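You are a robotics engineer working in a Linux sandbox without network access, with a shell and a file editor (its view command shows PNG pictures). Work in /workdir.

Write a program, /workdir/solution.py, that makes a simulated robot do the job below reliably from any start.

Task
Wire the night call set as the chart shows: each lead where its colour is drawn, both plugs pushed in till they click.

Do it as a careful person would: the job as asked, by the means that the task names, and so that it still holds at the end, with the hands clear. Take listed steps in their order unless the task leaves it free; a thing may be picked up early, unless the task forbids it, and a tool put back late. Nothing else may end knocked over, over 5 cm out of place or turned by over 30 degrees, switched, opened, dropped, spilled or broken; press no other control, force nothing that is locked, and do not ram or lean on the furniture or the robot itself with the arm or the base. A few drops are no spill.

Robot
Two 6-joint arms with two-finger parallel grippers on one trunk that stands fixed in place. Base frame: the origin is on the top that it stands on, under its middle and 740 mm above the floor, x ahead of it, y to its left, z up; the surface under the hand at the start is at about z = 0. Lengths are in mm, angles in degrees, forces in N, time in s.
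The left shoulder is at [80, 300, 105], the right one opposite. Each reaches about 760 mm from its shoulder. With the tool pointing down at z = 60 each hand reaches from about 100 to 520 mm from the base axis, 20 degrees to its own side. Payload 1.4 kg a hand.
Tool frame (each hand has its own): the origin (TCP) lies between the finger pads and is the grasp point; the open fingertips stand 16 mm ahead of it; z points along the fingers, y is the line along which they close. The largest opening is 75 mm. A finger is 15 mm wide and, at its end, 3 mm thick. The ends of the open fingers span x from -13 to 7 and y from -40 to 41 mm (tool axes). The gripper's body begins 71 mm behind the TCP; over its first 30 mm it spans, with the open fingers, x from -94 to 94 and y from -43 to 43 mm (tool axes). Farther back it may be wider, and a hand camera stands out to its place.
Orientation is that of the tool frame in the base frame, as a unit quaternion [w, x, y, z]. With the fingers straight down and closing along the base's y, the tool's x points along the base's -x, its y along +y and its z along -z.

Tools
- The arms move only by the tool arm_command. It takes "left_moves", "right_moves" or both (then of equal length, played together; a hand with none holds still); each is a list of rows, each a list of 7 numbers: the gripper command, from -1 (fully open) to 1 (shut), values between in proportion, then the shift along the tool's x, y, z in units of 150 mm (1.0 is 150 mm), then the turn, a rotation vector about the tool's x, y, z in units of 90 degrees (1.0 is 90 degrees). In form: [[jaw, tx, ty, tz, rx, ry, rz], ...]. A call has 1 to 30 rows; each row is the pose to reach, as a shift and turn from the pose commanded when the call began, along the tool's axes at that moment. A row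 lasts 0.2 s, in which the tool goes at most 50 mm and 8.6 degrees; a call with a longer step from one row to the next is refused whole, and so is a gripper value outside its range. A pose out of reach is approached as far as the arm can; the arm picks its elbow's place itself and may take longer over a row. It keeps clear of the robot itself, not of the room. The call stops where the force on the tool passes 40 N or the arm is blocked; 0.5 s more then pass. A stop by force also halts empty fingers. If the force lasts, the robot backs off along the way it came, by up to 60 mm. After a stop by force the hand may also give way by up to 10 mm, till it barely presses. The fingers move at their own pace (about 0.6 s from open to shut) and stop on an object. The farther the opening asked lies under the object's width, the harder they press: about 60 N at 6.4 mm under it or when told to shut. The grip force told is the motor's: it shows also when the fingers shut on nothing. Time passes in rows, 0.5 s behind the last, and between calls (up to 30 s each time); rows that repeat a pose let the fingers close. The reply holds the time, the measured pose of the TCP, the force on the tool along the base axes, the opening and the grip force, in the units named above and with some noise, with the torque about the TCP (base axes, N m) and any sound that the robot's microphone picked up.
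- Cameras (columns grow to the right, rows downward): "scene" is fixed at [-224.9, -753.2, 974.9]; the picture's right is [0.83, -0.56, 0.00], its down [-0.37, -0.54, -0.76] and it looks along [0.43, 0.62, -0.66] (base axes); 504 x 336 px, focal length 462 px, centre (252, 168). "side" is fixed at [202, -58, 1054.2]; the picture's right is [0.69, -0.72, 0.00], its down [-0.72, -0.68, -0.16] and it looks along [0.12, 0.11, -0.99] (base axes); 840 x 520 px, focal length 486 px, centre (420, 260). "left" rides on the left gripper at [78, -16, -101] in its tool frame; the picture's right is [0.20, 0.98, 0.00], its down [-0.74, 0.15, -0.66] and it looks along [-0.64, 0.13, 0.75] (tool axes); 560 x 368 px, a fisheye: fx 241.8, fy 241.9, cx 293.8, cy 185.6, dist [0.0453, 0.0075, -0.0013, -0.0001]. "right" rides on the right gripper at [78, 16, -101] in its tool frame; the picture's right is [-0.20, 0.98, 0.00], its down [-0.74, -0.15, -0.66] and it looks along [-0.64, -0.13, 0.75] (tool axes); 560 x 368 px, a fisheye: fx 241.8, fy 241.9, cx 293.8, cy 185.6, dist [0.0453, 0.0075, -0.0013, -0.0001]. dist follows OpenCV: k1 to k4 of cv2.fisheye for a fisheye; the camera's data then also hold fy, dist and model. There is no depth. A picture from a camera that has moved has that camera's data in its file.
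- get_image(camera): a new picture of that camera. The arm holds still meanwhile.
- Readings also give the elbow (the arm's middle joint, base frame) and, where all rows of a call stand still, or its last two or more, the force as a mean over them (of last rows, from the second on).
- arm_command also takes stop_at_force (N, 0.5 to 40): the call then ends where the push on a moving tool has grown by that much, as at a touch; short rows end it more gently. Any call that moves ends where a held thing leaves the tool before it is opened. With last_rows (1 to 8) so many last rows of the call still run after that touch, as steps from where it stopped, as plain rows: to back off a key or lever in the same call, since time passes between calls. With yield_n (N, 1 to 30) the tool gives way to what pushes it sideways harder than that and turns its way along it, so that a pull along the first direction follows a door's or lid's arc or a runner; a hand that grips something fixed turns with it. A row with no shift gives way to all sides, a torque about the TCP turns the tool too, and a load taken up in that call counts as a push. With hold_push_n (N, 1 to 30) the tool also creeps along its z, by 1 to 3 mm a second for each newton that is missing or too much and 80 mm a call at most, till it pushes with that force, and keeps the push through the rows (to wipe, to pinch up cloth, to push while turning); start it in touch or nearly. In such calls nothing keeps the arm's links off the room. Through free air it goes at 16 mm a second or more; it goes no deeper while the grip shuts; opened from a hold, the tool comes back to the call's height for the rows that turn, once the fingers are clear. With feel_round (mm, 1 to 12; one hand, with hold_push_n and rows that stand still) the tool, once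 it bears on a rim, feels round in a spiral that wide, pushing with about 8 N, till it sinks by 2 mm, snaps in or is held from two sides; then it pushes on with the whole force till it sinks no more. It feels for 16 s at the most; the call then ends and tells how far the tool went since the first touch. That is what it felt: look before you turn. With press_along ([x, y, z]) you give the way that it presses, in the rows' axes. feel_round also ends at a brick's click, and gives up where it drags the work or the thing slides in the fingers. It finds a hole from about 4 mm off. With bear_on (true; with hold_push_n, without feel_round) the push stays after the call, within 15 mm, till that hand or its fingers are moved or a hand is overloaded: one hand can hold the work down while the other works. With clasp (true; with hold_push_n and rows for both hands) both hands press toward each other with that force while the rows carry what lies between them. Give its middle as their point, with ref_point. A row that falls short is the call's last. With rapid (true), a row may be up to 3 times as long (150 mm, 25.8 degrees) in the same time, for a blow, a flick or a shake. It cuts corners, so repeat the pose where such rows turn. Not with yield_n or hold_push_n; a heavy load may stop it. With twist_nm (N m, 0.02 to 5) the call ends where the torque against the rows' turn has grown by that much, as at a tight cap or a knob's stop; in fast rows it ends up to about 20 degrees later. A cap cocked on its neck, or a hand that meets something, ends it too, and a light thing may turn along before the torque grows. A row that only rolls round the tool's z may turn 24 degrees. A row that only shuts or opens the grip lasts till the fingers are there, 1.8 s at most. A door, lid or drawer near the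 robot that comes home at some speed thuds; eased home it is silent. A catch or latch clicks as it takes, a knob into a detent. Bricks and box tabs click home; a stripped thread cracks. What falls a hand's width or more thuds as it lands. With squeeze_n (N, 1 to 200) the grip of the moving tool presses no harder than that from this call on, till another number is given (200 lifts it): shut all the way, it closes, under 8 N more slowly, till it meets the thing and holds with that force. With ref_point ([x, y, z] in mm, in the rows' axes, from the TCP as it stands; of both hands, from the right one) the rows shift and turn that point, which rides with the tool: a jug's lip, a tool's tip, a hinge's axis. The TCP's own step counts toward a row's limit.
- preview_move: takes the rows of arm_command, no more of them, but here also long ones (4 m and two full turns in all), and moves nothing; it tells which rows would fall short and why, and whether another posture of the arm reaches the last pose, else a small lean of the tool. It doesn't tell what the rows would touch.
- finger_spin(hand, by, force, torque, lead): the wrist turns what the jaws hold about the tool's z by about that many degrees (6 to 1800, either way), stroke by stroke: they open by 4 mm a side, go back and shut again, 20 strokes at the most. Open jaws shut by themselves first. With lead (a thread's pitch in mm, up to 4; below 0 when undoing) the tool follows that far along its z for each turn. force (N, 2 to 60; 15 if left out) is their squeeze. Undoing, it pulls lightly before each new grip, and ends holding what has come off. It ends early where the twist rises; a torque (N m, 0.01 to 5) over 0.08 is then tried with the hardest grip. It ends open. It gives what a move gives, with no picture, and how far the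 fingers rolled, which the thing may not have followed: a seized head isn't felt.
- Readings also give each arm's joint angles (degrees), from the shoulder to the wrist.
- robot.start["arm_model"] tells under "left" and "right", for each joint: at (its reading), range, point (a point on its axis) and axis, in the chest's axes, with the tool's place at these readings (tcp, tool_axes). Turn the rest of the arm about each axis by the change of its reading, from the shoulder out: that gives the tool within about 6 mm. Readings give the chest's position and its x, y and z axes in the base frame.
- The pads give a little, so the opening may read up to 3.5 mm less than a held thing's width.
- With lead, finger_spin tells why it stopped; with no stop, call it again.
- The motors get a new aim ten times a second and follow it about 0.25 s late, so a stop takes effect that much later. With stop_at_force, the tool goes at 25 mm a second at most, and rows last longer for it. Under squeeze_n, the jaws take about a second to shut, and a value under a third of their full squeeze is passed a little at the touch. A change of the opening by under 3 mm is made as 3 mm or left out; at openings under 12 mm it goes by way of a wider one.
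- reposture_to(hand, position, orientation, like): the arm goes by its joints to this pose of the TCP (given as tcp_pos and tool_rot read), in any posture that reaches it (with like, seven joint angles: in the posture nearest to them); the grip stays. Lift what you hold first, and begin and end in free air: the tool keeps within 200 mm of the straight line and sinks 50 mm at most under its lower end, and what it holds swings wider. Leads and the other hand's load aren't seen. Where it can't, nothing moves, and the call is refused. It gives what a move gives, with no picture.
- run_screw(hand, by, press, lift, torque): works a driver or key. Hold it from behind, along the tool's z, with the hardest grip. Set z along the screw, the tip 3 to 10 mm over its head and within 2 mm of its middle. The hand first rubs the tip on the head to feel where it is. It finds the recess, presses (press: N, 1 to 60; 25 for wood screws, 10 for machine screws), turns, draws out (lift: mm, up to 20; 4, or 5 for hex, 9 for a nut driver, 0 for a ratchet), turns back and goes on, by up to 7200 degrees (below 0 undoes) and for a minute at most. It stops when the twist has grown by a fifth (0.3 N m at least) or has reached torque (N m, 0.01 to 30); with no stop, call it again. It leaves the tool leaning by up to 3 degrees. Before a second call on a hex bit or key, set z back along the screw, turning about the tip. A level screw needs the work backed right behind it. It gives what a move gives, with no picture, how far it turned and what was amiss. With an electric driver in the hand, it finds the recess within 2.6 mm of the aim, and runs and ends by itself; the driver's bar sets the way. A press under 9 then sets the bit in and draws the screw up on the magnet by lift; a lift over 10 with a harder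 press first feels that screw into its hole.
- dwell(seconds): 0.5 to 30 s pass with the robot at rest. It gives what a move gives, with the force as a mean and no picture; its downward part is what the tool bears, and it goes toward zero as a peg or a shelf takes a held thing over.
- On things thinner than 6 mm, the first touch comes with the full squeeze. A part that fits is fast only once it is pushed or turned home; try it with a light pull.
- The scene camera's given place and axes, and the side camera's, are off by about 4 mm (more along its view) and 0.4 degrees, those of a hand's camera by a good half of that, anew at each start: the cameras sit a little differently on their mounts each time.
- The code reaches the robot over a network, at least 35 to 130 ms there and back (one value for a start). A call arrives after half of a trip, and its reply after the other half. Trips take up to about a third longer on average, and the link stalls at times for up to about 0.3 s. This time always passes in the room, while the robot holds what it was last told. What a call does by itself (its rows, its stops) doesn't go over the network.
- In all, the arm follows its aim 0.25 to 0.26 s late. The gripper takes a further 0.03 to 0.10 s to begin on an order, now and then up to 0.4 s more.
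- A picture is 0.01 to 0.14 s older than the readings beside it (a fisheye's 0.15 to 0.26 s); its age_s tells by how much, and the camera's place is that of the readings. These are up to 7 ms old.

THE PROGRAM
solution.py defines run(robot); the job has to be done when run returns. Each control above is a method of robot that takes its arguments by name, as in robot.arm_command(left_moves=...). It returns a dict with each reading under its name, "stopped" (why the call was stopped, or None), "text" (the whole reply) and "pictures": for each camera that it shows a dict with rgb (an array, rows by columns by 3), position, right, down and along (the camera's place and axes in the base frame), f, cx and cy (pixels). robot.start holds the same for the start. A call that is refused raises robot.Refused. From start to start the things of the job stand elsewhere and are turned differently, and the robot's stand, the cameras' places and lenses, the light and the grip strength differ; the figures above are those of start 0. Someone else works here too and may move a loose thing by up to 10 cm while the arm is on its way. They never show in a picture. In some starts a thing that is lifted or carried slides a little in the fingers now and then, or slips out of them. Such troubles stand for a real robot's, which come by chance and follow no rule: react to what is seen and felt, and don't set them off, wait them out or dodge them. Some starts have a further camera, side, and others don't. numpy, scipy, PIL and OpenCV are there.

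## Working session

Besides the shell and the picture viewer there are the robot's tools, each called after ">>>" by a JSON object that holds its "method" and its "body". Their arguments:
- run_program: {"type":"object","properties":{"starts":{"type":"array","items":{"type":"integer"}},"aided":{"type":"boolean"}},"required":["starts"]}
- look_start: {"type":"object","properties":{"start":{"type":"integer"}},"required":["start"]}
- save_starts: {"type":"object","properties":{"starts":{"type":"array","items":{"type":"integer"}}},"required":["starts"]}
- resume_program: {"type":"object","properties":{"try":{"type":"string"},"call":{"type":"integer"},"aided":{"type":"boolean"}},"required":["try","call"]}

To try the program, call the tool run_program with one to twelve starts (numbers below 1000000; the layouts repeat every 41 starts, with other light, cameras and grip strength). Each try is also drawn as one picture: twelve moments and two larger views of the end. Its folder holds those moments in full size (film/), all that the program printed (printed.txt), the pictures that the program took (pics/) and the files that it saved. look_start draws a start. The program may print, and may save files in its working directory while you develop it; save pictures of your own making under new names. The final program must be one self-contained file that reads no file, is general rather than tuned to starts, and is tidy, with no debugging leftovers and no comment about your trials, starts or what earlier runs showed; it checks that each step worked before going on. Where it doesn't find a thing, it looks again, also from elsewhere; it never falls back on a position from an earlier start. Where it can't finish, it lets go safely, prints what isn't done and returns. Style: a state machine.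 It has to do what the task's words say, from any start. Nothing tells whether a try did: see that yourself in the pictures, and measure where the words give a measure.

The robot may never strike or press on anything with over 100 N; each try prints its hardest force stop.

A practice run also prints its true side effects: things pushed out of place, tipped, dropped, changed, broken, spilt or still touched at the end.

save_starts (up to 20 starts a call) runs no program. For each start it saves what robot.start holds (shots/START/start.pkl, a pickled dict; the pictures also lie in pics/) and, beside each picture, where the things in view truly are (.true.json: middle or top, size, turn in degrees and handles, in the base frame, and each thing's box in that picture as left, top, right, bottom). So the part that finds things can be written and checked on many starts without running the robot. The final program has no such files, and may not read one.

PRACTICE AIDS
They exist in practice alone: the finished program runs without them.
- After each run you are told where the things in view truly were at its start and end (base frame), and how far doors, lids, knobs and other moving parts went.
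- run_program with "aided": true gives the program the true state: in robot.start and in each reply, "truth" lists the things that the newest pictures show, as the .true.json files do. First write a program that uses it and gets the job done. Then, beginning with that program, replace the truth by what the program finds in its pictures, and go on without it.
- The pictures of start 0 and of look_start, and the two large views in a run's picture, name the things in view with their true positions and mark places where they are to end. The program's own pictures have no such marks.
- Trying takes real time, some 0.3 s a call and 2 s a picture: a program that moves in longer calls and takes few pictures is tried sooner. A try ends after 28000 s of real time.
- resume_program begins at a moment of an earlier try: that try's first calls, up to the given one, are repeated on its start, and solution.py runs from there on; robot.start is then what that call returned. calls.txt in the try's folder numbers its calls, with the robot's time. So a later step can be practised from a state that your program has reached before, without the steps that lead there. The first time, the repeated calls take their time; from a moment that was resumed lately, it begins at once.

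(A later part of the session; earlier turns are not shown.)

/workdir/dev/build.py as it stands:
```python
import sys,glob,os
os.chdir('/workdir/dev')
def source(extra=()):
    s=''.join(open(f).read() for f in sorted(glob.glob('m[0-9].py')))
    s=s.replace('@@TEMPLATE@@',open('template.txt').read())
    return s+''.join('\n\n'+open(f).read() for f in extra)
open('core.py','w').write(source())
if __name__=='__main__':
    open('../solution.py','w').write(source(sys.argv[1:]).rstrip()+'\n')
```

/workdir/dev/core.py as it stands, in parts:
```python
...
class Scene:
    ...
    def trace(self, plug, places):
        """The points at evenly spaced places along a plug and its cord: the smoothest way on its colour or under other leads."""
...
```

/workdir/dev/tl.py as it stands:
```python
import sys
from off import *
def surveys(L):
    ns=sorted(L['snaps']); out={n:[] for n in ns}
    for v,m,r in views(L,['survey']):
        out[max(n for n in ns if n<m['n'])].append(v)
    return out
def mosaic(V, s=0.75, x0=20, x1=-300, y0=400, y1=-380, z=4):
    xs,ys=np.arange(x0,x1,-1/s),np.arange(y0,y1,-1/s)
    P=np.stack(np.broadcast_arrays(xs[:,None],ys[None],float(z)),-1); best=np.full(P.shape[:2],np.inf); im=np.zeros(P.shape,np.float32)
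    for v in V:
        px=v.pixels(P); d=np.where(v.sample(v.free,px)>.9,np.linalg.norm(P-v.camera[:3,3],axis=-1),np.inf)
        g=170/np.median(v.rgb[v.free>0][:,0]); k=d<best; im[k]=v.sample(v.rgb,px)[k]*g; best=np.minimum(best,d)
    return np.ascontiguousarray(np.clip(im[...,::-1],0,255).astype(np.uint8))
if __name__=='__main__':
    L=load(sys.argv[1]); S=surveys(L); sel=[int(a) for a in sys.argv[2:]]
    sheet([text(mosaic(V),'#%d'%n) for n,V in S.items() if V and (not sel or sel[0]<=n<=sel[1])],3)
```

>>> {"method": "run_program", "body": {"starts": [17,16,5,13,8,2], "aided": true}}

```text
start 17: the program ran to its end; ended at 937 s after 742 calls; force stops 0; side effects: none; picture: runs/021_start17/film.png
truly, at the start (base frame, mm): black lead middle [306.0, -105.0, 2.0]; black plug middle [413.0, -60.0, 6.0], turned -86.0 degrees; black plug middle [424.0, -128.0, 6.0], turned -84.0 degrees; blue lead middle [185.0, -99.0, 3.0]; blue plug middle [313.0, -95.0, 8.0], turned -103.0 degrees; blue plug middle [294.0, -166.0, 8.0], turned -106.0 degrees; red lead middle [241.0, 90.0, 3.0]; red plug middle [356.0, 146.0, 8.0], turned -79.0 degrees; red plug middle [369.0, 79.0, 8.0], turned -79.0 degrees; green lead middle [300.0, 261.0, 2.0]; green plug middle [420.0, 264.0, 6.0], turned -105.0 degrees; green plug middle [402.0, 198.0, 6.0], turned -105.0 degrees; yellow lead middle [274.0, -210.0, 2.0]; yellow plug middle [394.0, -232.0, 6.0], turned -119.0 degrees; yellow plug middle [360.0, -292.0, 6.0], turned -119.0 degrees
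truly, at the end (base frame, mm): black lead middle [366.0, 193.0, 23.0]; black plug middle [460.0, 315.0, 42.0], turned -89.0 degrees; black plug middle [460.0, 74.0, 42.0], turned -91.0 degrees; blue lead middle [355.0, 135.0, 21.0]; blue plug middle [470.0, 210.0, 42.0], turned -90.0 degrees; blue plug middle [469.0, 118.0, 42.0], turned -90.0 degrees; red lead middle [349.0, -55.0, 21.0]; red plug middle [470.0, -14.0, 42.0], turned -90.0 degrees; red plug middle [469.0, -105.0, 42.0], turned -90.0 degrees; green lead middle [384.0, -75.0, 40.0]; green plug middle [462.0, 30.0, 42.0], turned 90.0 degrees; green plug middle [462.0, -189.0, 42.0], turned 89.0 degrees; yellow lead middle [350.0, -277.0, 24.0]; yellow plug middle [462.0, -231.0, 42.0], turned -90.0 degrees; yellow plug middle [462.0, -315.0, 42.0], turned -90.0 degrees
trouble in reach_down: the fingers are held off the green lead
trouble in reach_down: the fingers are held off the green lead
trouble in reach_down: the fingers are held off the green lead
trouble in reach_down: the fingers are held off the green lead
trouble in reach_down: the fingers are held off the green lead
trouble in reach_down: the fingers are held off the green lead
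All five leads are wired as the chart shows.
FILLED [0, 1, 2, 3, 4, 5, 6, 7, 8, 9] troubles 6 rounds 21

start 16: the program ran to its end; ended at 851 s after 657 calls; force stops 1, the hardest at 40 N; side effects: none; picture: runs/021_start16/film.png
truly, at the start (base frame, mm): black lead middle [300.0, -75.0, 5.0]; black plug middle [387.0, 1.0, 6.0], turned -66.0 degrees; black plug middle [415.0, -61.0, 6.0], turned -66.0 degrees; blue lead middle [187.0, -122.0, 4.0]; blue plug middle [288.0, -48.0, 8.0], turned -70.0 degrees; blue plug middle [315.0, -105.0, 8.0], turned -72.0 degrees; red lead middle [238.0, 114.0, 3.0]; red plug middle [332.0, 202.0, 8.0], turned -64.0 degrees; red plug middle [363.0, 139.0, 8.0], turned -64.0 degrees; green lead middle [307.0, 200.0, 3.0]; green plug middle [408.0, 266.0, 6.0], turned -74.0 degrees; green plug middle [426.0, 201.0, 6.0], turned -74.0 degrees; yellow lead middle [211.0, -156.0, 2.0]; yellow plug middle [331.0, -170.0, 6.0], turned -113.0 degrees; yellow plug middle [303.0, -231.0, 6.0], turned -110.0 degrees
truly, at the end (base frame, mm): black lead middle [416.0, 221.0, 21.0]; black plug middle [454.0, 163.0, 6.0], turned 60.0 degrees; black plug middle [325.0, 163.0, 6.0], turned -61.0 degrees; blue lead middle [348.0, 211.0, 25.0]; blue plug middle [467.0, 260.0, 42.0], turned -90.0 degrees; blue plug middle [469.0, 168.0, 42.0], turned -90.0 degrees; red lead middle [260.0, 113.0, 3.0]; red plug middle [395.0, 158.0, 8.0], turned -82.0 degrees; red plug middle [366.0, 37.0, 8.0], turned -108.0 degrees; green lead middle [366.0, -16.0, 26.0]; green plug middle [462.0, 80.0, 42.0], turned -90.0 degrees; green plug middle [462.0, -139.0, 42.0], turned -91.0 degrees; yellow lead middle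 [349.0, -222.0, 25.0]; yellow plug middle [462.0, -181.0, 42.0], turned -90.0 degrees; yellow plug middle [462.0, -265.0, 42.0], turned -90.0 degrees
trouble in approach: the red lead isn't where it was
trouble in reach_down: the fingers are held off the black lead
trouble in approach: the red lead isn't where it was
trouble in approach: the red lead isn't where it was
trouble in approach: the black lead isn't where it was
trouble in approach: the black lead isn't where it was
trouble in lay_down: the left hand is held back
trouble in approach: the red lead isn't where it was
trouble in approach: the red lead isn't where it was
trouble in approach: the red lead isn't where it was
Not wired: black, red
FILLED [1, 2, 4, 7, 8, 9] troubles 10 rounds 27

start 5: the program ran to its end; ended at 864 s after 703 calls; force stops 0; side effects: none; picture: runs/021_start5/film.png
truly, at the start (base frame, mm): black lead middle [314.0, 21.0, 2.0]; black plug middle [417.0, 77.0, 6.0], turned -78.0 degrees; black plug middle [431.0, 11.0, 6.0], turned -78.0 degrees; blue lead middle [282.0, -112.0, 3.0]; blue plug middle [397.0, -57.0, 8.0], turned -80.0 degrees; blue plug middle [409.0, -124.0, 8.0], turned -80.0 degrees; red lead middle [260.0, 269.0, 3.0]; red plug middle [382.0, 231.0, 8.0], turned -123.0 degrees; red plug middle [345.0, 173.0, 8.0], turned -123.0 degrees; green lead middle [185.0, 321.0, 4.0]; green plug middle [305.0, 331.0, 6.0], turned -102.0 degrees; green plug middle [291.0, 264.0, 6.0], turned -102.0 degrees; yellow lead middle [302.0, -308.0, 2.0]; yellow plug middle [383.0, -219.0, 6.0], turned -59.0 degrees; yellow plug middle [418.0, -277.0, 6.0], turned -59.0 degrees
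truly, at the end (base frame, mm): black lead middle [370.0, 240.0, 25.0]; black plug middle [460.0, 364.0, 42.0], turned -88.0 degrees; black plug middle [460.0, 125.0, 42.0], turned -92.0 degrees; blue lead middle [350.0, 210.0, 24.0]; blue plug middle [470.0, 260.0, 42.0], turned -90.0 degrees; blue plug middle [470.0, 168.0, 42.0], turned -90.0 degrees; red lead middle [408.0, -70.0, 33.0]; red plug middle [470.0, 36.0, 42.0], turned -90.0 degrees; red plug middle [469.0, -55.0, 42.0], turned -90.0 degrees; green lead middle [420.0, -48.0, 22.0]; green plug middle [462.0, 80.0, 42.0], turned -91.0 degrees; green plug middle [462.0, -139.0, 42.0], turned -90.0 degrees; yellow lead middle [349.0, -217.0, 27.0]; yellow plug middle [462.0, -181.0, 42.0], turned -90.0 degrees; yellow plug middle [462.0, -265.0, 42.0], turned -91.0 degrees
trouble in draw_out: the left hand is held back
trouble in lay_down: the left hand is held back
trouble in lay_down: the left hand is held back
trouble in reach_down: the fingers are held off the red lead
All five leads are wired as the chart shows.
FILLED [0, 1, 2, 3, 4, 5, 6, 7, 8, 9] troubles 4 rounds 20

start 13: the program ran to its end; ended at 850 s after 663 calls; force stops 0; side effects: none; picture: runs/021_start13/film.png
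truly, at the start (base frame, mm): black lead middle [312.0, 80.0, 2.0]; black plug middle [387.0, 170.0, 6.0], turned -57.0 degrees; black plug middle [425.0, 113.0, 6.0], turned -57.0 degrees; blue lead middle [225.0, -120.0, 3.0]; blue plug middle [317.0, -32.0, 8.0], turned -62.0 degrees; blue plug middle [349.0, -92.0, 8.0], turned -61.0 degrees; red lead middle [241.0, 306.0, 4.0]; red plug middle [366.0, 311.0, 7.0], turned -103.0 degrees; red plug middle [355.0, 240.0, 7.0], turned -105.0 degrees; green lead middle [259.0, 376.0, 2.0]; green plug middle [351.0, 452.0, 6.0], turned -67.0 degrees; green plug middle [378.0, 389.0, 6.0], turned -68.0 degrees; yellow lead middle [185.0, -232.0, 3.0]; yellow plug middle [242.0, -122.0, 7.0], turned -41.0 degrees; yellow plug middle [300.0, -189.0, 6.0], turned -52.0 degrees
truly, at the end (base frame, mm): black lead middle [331.0, 397.0, 25.0]; black plug middle [460.0, 415.0, 42.0], turned 88.0 degrees; black plug middle [338.0, 339.0, 6.0], turned -40.0 degrees; blue lead middle [226.0, -117.0, 3.0]; blue plug middle [320.0, -26.0, 8.0], turned -62.0 degrees; blue plug middle [349.0, -92.0, 8.0], turned -61.0 degrees; red lead middle [362.0, 39.0, 34.0]; red plug middle [470.0, 86.0, 42.0], turned -90.0 degrees; red plug middle [470.0, -5.0, 42.0], turned -90.0 degrees; green lead middle [362.0, 29.0, 31.0]; green plug middle [462.0, 130.0, 42.0], turned -90.0 degrees; green plug middle [462.0, -89.0, 42.0], turned -90.0 degrees; yellow lead middle [349.0, -173.0, 25.0]; yellow plug middle [462.0, -131.0, 42.0], turned -89.0 degrees; yellow plug middle [461.0, -215.0, 42.0], turned -90.0 degrees
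trouble in carry: the way is out of reach
trouble in carry: the way is out of reach
trouble in carry: the way is out of reach
trouble in approach: the black lead isn't where it was
trouble in approach: the black lead isn't where it was
trouble in approach: the black lead isn't where it was
trouble in approach: the black lead isn't where it was
trouble in approach: the black lead isn't where it was
trouble in approach: the black lead isn't where it was
trouble in approach: the black lead isn't where it was
trouble in approach: the black lead isn't where it was
trouble in approach: the black lead isn't where it was
trouble in approach: the black lead isn't where it was
trouble in approach: the black lead isn't where it was
Not wired: black, blue
FILLED [0, 4, 5, 6, 7, 8, 9] troubles 14 rounds 27

start 8: the program ran to its end; ended at 872 s after 693 calls; force stops 0; side effects: none; picture: runs/021_start8/film.png
truly, at the start (base frame, mm): black lead middle [245.0, 74.0, 2.0]; black plug middle [358.0, 100.0, 6.0], turned -91.0 degrees; black plug middle [357.0, 32.0, 6.0], turned -91.0 degrees; blue lead middle [140.0, 8.0, 3.0]; blue plug middle [265.0, 30.0, 8.0], turned -96.0 degrees; blue plug middle [259.0, -38.0, 8.0], turned -96.0 degrees; red lead middle [217.0, 224.0, 3.0]; red plug middle [334.0, 276.0, 8.0], turned -81.0 degrees; red plug middle [344.0, 209.0, 8.0], turned -81.0 degrees; green lead middle [263.0, 484.0, 2.0]; green plug middle [383.0, 485.0, 6.0], turned -106.0 degrees; green plug middle [364.0, 419.0, 6.0], turned -106.0 degrees; yellow lead middle [249.0, -89.0, 2.0]; yellow plug middle [351.0, -25.0, 6.0], turned -74.0 degrees; yellow plug middle [369.0, -91.0, 6.0], turned -74.0 degrees
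truly, at the end (base frame, mm): black lead middle [241.0, -41.0, 10.0]; black plug middle [357.0, -34.0, 8.0], turned 114.0 degrees; black plug middle [299.0, 40.0, 6.0], turned 71.0 degrees; blue lead middle [300.0, 257.0, 22.0]; blue plug middle [420.0, 310.0, 42.0], turned -90.0 degrees; blue plug middle [420.0, 218.0, 42.0], turned -90.0 degrees; red lead middle [276.0, -80.0, 21.0]; red plug middle [255.0, 0.0, 10.0], turned -31.0 degrees; red plug middle [420.0, -5.0, 42.0], turned -90.0 degrees; green lead middle [314.0, 20.0, 21.0]; green plug middle [412.0, 130.0, 42.0], turned -89.0 degrees; green plug middle [412.0, -89.0, 42.0], turned -90.0 degrees; yellow lead middle [299.0, -171.0, 25.0]; yellow plug middle [412.0, -131.0, 42.0], turned -90.0 degrees; yellow plug middle [412.0, -215.0, 42.0], turned -90.0 degrees
trouble in reach_down: the fingers are held off the red lead
trouble in reach_down: the fingers are held off the red lead
trouble in reach_down: the fingers are held off the red lead
trouble in survey: the left hand is held back
trouble in survey: the left hand is held back
trouble in survey: the left hand is held back
trouble in survey: the left hand is held back
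trouble in survey: the right hand is held back
trouble in reach_down: the fingers are held off the red lead
trouble in reach_down: the fingers are held off the red lead
trouble in approach: the left hand is held back
trouble in reach_down: the fingers are held off the red lead
trouble in reach_down: the fingers are held off the red lead
trouble in reach_down: the right hand is held back
trouble in reach_down: the right hand is held back
trouble in choose: no plug can be reached
trouble in choose: no plug can be reached
Not wired: black, red
FILLED [1, 2, 4, 6, 7, 8, 9] troubles 17 rounds 27

start 2: the program ran to its end; ended at 850 s after 670 calls; force stops 1, the hardest at 40 N; side effects: none; picture: runs/021_start2/film.png
truly, at the start (base frame, mm): black lead middle [278.0, 65.0, 2.0]; black plug middle [392.0, 94.0, 6.0], turned -92.0 degrees; black plug middle [389.0, 26.0, 6.0], turned -92.0 degrees; blue lead middle [275.0, -165.0, 4.0]; blue plug middle [364.0, -73.0, 8.0], turned -59.0 degrees; blue plug middle [397.0, -133.0, 8.0], turned -60.0 degrees; red lead middle [231.0, 202.0, 3.0]; red plug middle [353.0, 241.0, 8.0], turned -88.0 degrees; red plug middle [355.0, 172.0, 8.0], turned -88.0 degrees; green lead middle [250.0, 417.0, 2.0]; green plug middle [368.0, 399.0, 6.0], turned -115.0 degrees; green plug middle [339.0, 338.0, 6.0], turned -115.0 degrees; yellow lead middle [184.0, -243.0, 2.0]; yellow plug middle [289.0, -183.0, 6.0], turned -78.0 degrees; yellow plug middle [304.0, -250.0, 6.0], turned -77.0 degrees
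truly, at the end (base frame, mm): black lead middle [366.0, 242.0, 22.0]; black plug middle [460.0, 365.0, 42.0], turned -89.0 degrees; black plug middle [460.0, 124.0, 42.0], turned -91.0 degrees; blue lead middle [350.0, 212.0, 22.0]; blue plug middle [470.0, 260.0, 42.0], turned -90.0 degrees; blue plug middle [470.0, 168.0, 42.0], turned -90.0 degrees; red lead middle [349.0, -7.0, 21.0]; red plug middle [470.0, 36.0, 42.0], turned -90.0 degrees; red plug middle [469.0, -55.0, 42.0], turned -90.0 degrees; green lead middle [361.0, -30.0, 27.0]; green plug middle [462.0, 80.0, 42.0], turned -89.0 degrees; green plug middle [462.0, -139.0, 42.0], turned -91.0 degrees; yellow lead middle [350.0, -225.0, 24.0]; yellow plug middle [462.0, -181.0, 42.0], turned -90.0 degrees; yellow plug middle [462.0, -265.0, 42.0], turned -90.0 degrees
All five leads are wired as the chart shows.
FILLED [0, 1, 2, 3, 4, 5, 6, 7, 8, 9] troubles 0 rounds 18
```

```bash
cd /workdir/dev; tail -5 /tmp/mem.txt; sort -k2 -n /tmp/mem.txt | tail -1; cat > tr.sh <<'E'
#!/bin/bash
grep -v "^     l" /workdir/runs/$1/trace.txt | grep -v -E "(draw_out|carry|align|enter|release|press|lay_down|recover|withdraw|reach_down|begin): $" | grep -v -E "(inspect: |grip: $|read_chart: \('black', 'blue', 'blue', 'black', 'green', 'red', 'red', 'green', 'yellow', 'yellow'\))" | grep -v -E "approach: .*runup 0 way 0 thread 0 pull 0 under \{\}" | sed -E 's/ t[0-9]+ cpu[0-9.]+//; s/ marks \[.*//; s/ roll \S+ sag .*//; s/ f0\.9[0-9]//g; s/ f1\.00//g; s/behind 0 //; s/turned 0 //; s/runup 0 //; s/way 0 //; s/thread 0 //; s/round 0 //; s/roll \S+ //; s/array//; s/ +/ /g; s/held \[.*\] //; s/trouble in/!!/' | grep -v -E "^#[0-9]+ grip: w 1[0-4]\." | if [ "$2" = s ]; then cat; else grep -v " survey: "; fi | cut -c1-170
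E
./tr.sh 021_start2; python3 tl.py 021_start2
```

```text
10:59:06 2604 1379 0.49
11:01:06 2753 1231 0.82
11:03:06 2467 1517 0.96
11:05:06 1178 2806 0.84
11:07:06 799 3184 0.16
11:01:06 2753 1231 0.82
#16 choose: left red(-130,122,1) -> 6
#58 choose: right red(-129,135,69) -> 5
#103 choose: left black(-83,44,-2) round 1 -> 0
#154 choose: left black(-175,102,-77) runup 24 way 6 -> 3
#154 approach: [-174.8 102.5] yaw -78.1 fit 0.92 runup 24 way 5 pull 0 under {}
#201 choose: right blue(-119,-127,30) -> (([-160., -156.]), 0)
#201 approach: [-119.8 -127.9] yaw 31.3 fit 0.98 pull 21 under {}
#230 choose: left green(-137,288,-25) -> 7
#275 choose: right green(-158,48,78) -> 4
#316 choose: right blue(-150,-146,20) -> (([-208., -144.]), 0)
#316 approach: [-149.3 -146.6] yaw 20.7 fit 0.98 pull 39 under {}
#345 choose: right blue(-198,-134,42) -> (([-244., -108.]), 0)
#345 approach: [-196.9 -133.9] yaw 42.0 fit 0.98 pull 17 under {}
 !! stopped in row 2 (right hand): the force on the tool passed its limit at 40 N (the readings are from after the stop); the commanded pose is now the measured one
#376 choose: right blue(-236,-98,46) -> (([-244., -48.]), 0)
#403 choose: right yellow(-174,-301,13) -> 9
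#446 choose: right yellow(-214,-175,69) behind 66 -> (([-166., -288.]), 0)
#446 approach: [-232.3 -238.1] yaw 81.2 fit 0.95 pull 89 under {'black': (40, 40), 'blue': (34, 48)}
#452 grip: w 0.0
#476 choose: right yellow(-87,-262,6) -> 8
#518 choose: right blue(-242,-94,59) -> (([-244., -180.]), 0)
#545 choose: right blue(-237,-169,15) -> (([-196., -192.]), 0)
#572 choose: left blue(-197,-192,0) -> 1
#621 choose: left blue(-190,-101,-92) way 12 -> 2
#621 approach: [-189.5 -103.7] yaw -90.2 fit 0.99 way 2 pull 0 under {}
#666 choose: 
All five leads are wired as the chart shows.
#666 finish: 
FILLED [0, 1, 2, 3, 4, 5, 6, 7, 8, 9] troubles 0 rounds 18
```

View /tmp/a.png

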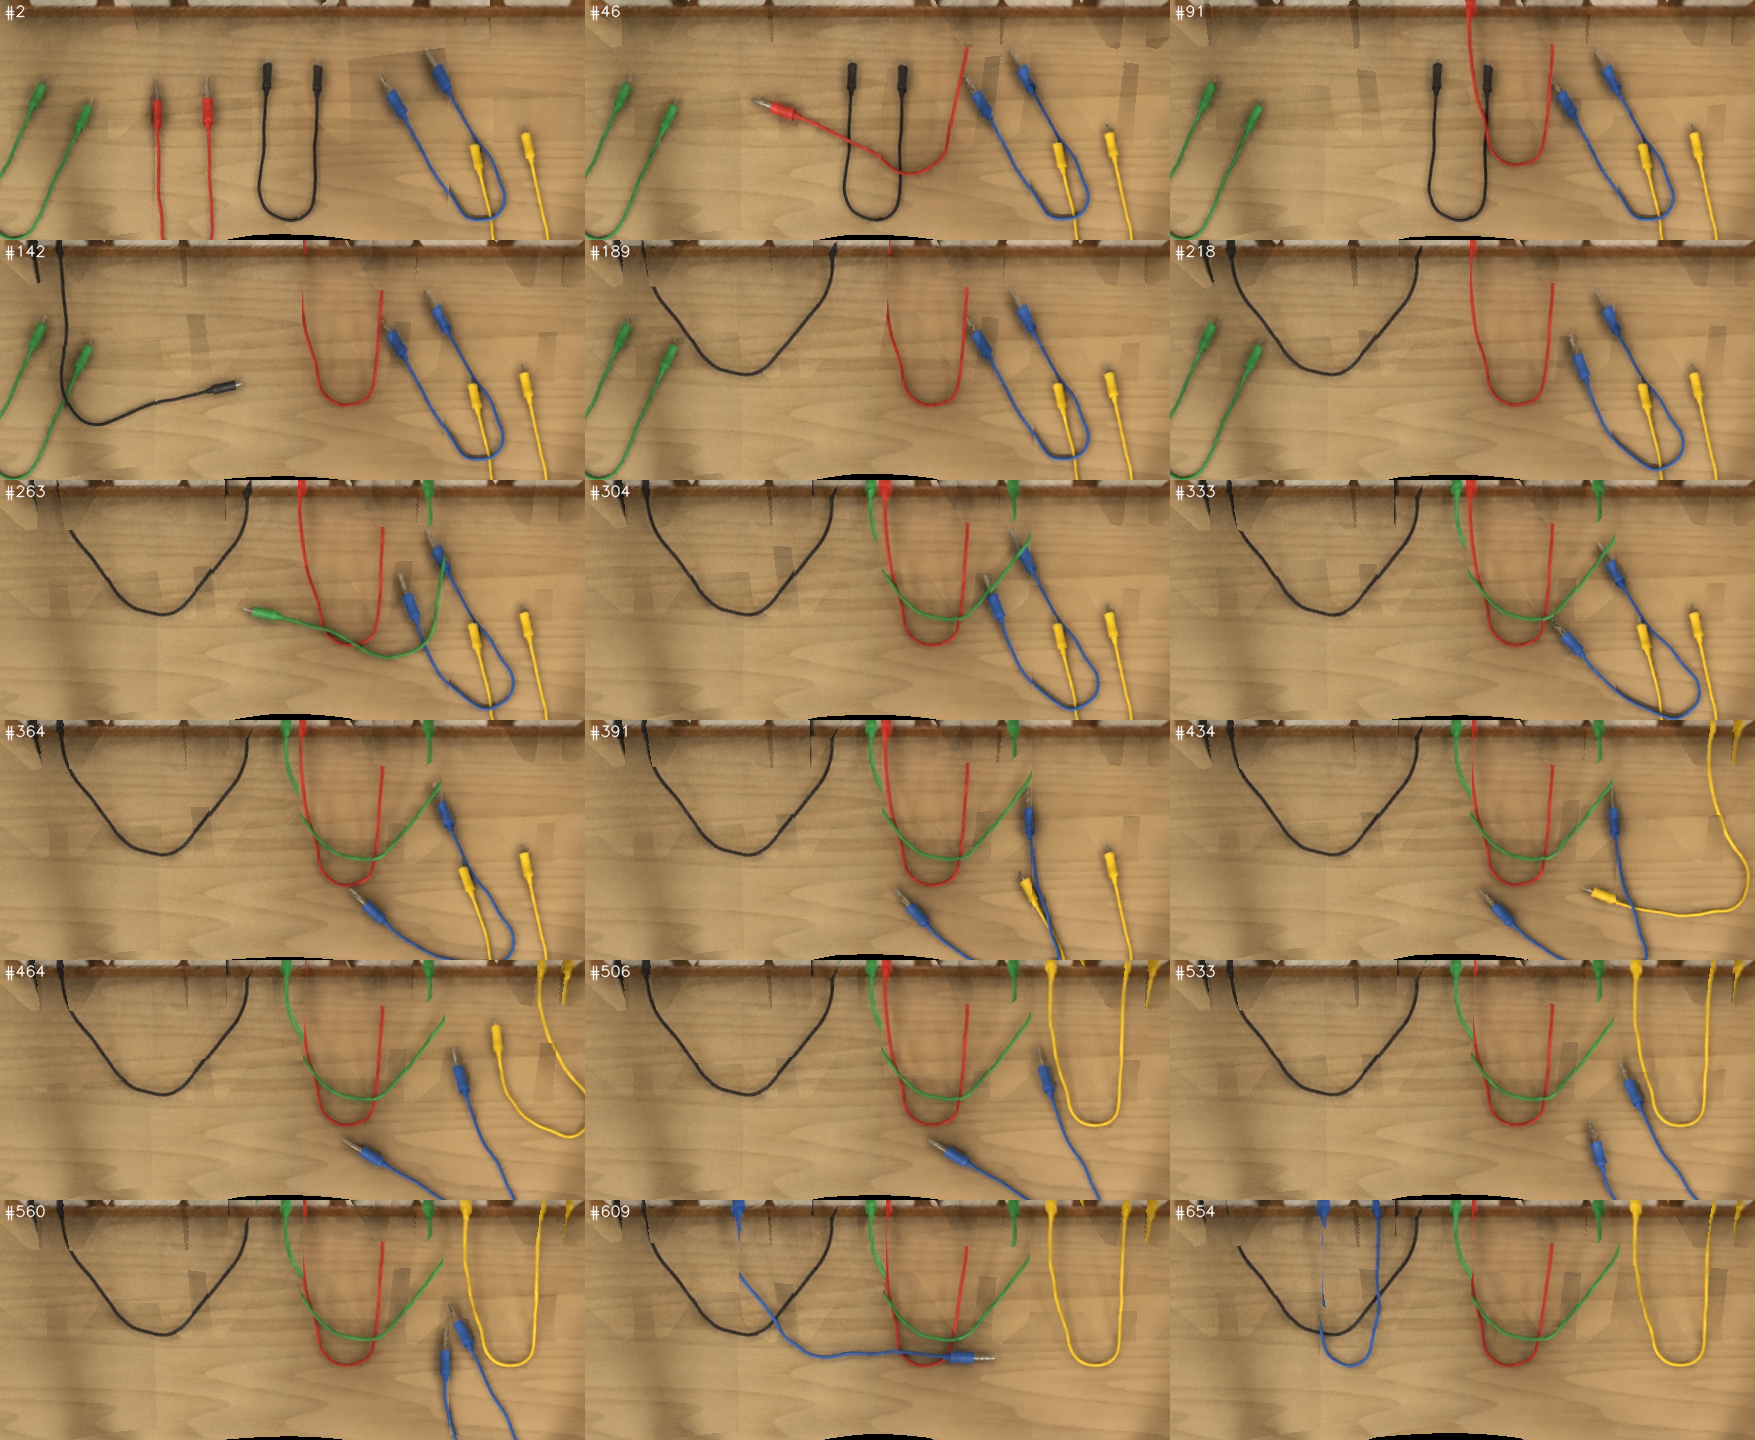

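```bash
cd /workdir/dev; wc -l m*.py dbg.py build.py; cat m0.py m1.py 2>/dev/null | head -300
```

```text
    96 m0.py
    50 m1.py
   290 m2.py
   350 m3.py
   196 m4.py
   316 m5.py
   399 m6.py
    14 masks.py
    17 mktemplate.py
    34 model1.py
    22 model2.py
    74 dbg.py
     9 build.py
  1867 total
"""Wire the night call set: five leads, ten plugs, as the chart shows."""
import base64
import copy
import itertools
import zlib

import cv2
import numpy as np
from scipy.optimize import least_squares
from scipy.spatial.transform import Rotation

# Lengths are in mm, angles in degrees.  Poses are 4 x 4 matrices.  Unless a name says otherwise they are given in
# the set's frame: its origin is on the table under the middle of the row of sockets, x points into the sockets,
# y along the row to the left and z up.

HANDS = ("left", "right")
SOCKET_Y = np.array([315, 210, 118.5, 74.5, 30.5, -13.5, -105, -189, -231, -315])
SOCKET_Z = 42.2

# What is printed on the fronts of the units (names, labels and socket rings): 1 mm a cell, ink from 0 to 7.
PRINT_SHAPE = (49, 721)
PRINT_CORNER = (360, 79.3)
PRINT = """
@@TEMPLATE@@
"""


class Trouble(Exception):
    """A step didn't go as it should."""


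# ---------------------------------------------------------------------------------------------------- geometry

def pose(rotation, position):
    result = np.eye(4)
    result[:3, :3], result[:3, 3] = rotation, position
    return result


def inverse(frame):
    return pose(frame[:3, :3].T, -frame[:3, :3].T @ frame[:3, 3])


def apply(frame, points):
    return np.asarray(points, float) @ frame[:3, :3].T + frame[:3, 3]


def from_twist(twist):
    """The pose that is a shift (first three numbers) and a turn (last three)."""
    return pose(cv2.Rodrigues(np.radians(np.asarray(twist[3:6], float)))[0], twist[:3])


def to_twist(frame):
    return np.r_[frame[:3, 3], Rotation.from_matrix(frame[:3, :3]).as_rotvec(degrees=True)]


def nearest_rotation(matrix):
    u, _, v = np.linalg.svd(matrix)
    return u @ v


def shifted(frame, shift):
    return pose(frame[:3, :3], frame[:3, 3] + shift)


def between(first, last, share):
    turn = to_twist(inverse(first) @ last)[3:]
    return shifted(first @ from_twist(np.r_[0, 0, 0, turn * share]), (last - first)[:3, 3] * share)


def distance_of(first, last):
    return np.linalg.norm((last - first)[:3, 3])


def unit(vector):
    return vector / np.linalg.norm(vector, axis=-1, keepdims=True)


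def grid(xs, ys, zs):
    return np.stack(np.meshgrid(xs, ys, zs, indexing="ij"), axis=-1).reshape(-1, 3).astype(float)


def heading(yaw):
    return np.stack([np.cos(np.radians(yaw)), np.sin(np.radians(yaw)), 0.0 * yaw], axis=-1)


def wrapped(angle):
    return (angle + 180) % 360 - 180


def hand_pose(position, yaw, tilt):
    """Fingers down, leaning forward by tilt, with the hand's camera looking along yaw."""
    turn = Rotation.from_euler("ZY", [yaw, -tilt], degrees=True).as_matrix()
    return pose(turn @ np.diag([-1.0, 1.0, -1.0]), position)


# ---------------------------------------------------------------------------------------------------- the arms

class Chain:
    """The kinematics of one arm in the base frame, by the angles that its six motors read."""
    JOINTS = [0, 1, 3, 4, 5, 6]

    def __init__(self, start, hand):
        model = start["arm_model"][hand]
        chest = pose(np.array(start["chest axes"]).T, start["chest position"])
        self.home = np.array(model["at"])[self.JOINTS]
        self.limits = np.array(model["range"])[self.JOINTS]
        self.points = apply(chest, np.array(model["point"])[self.JOINTS])
        self.axes = unit(np.array(model["axis"])[self.JOINTS] @ chest[:3, :3].T)
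        self.tool = chest @ pose(nearest_rotation(np.array(model["tool_axes"]).T), model["tcp"])

    def forward(self, angles):
        """The tool's pose, and the joints' axes and a point on each."""
        frame, axes, points = np.eye(4), np.empty((6, 3)), np.empty((6, 3))
        for i, turn in enumerate(np.radians(angles - self.home)):
            axes[i], points[i] = frame[:3, :3] @ self.axes[i], apply(frame, self.points[i])
            rotation = cv2.Rodrigues(self.axes[i] * turn)[0]
            frame = frame @ pose(rotation, self.points[i] - rotation @ self.points[i])
        return frame @ self.tool, axes, points

    def tool_at(self, angles):
        return self.forward(angles)[0]

    def jacobian(self, angles, point=(0, 0, 0)):
        """How a point of the tool shifts and the tool turns for each degree of each joint."""
        frame, axes, points = self.forward(angles)
        return np.vstack([np.radians(np.cross(axes, apply(frame, point) - points)).T, axes.T])

    def solve(self, goal, seed):
        """The angles that give the pose, or None."""
        angles = np.array(seed, float)
        for _ in range(25):
            frame, axes, points = self.forward(angles)
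            miss = np.r_[goal[:3, 3] - frame[:3, 3], np.degrees(cv2.Rodrigues(goal[:3, :3] @ frame[:3, :3].T)[0][:, 0])]
            if np.abs(miss).max() < 0.01:
                return angles
            jacobian = np.vstack([np.radians(np.cross(axes, frame[:3, 3] - points)).T, axes.T])
            step = np.linalg.solve(jacobian.T @ jacobian + 1e-4 * np.eye(6), jacobian.T @ miss)
            angles += step * min(1.0, 25 / np.abs(step).max())
        return None

    def margin(self, angles):
        """How far the nearest joint is from its limit."""
        return min((angles - self.limits[:, 0]).min(), (self.limits[:, 1] - angles).min())
```

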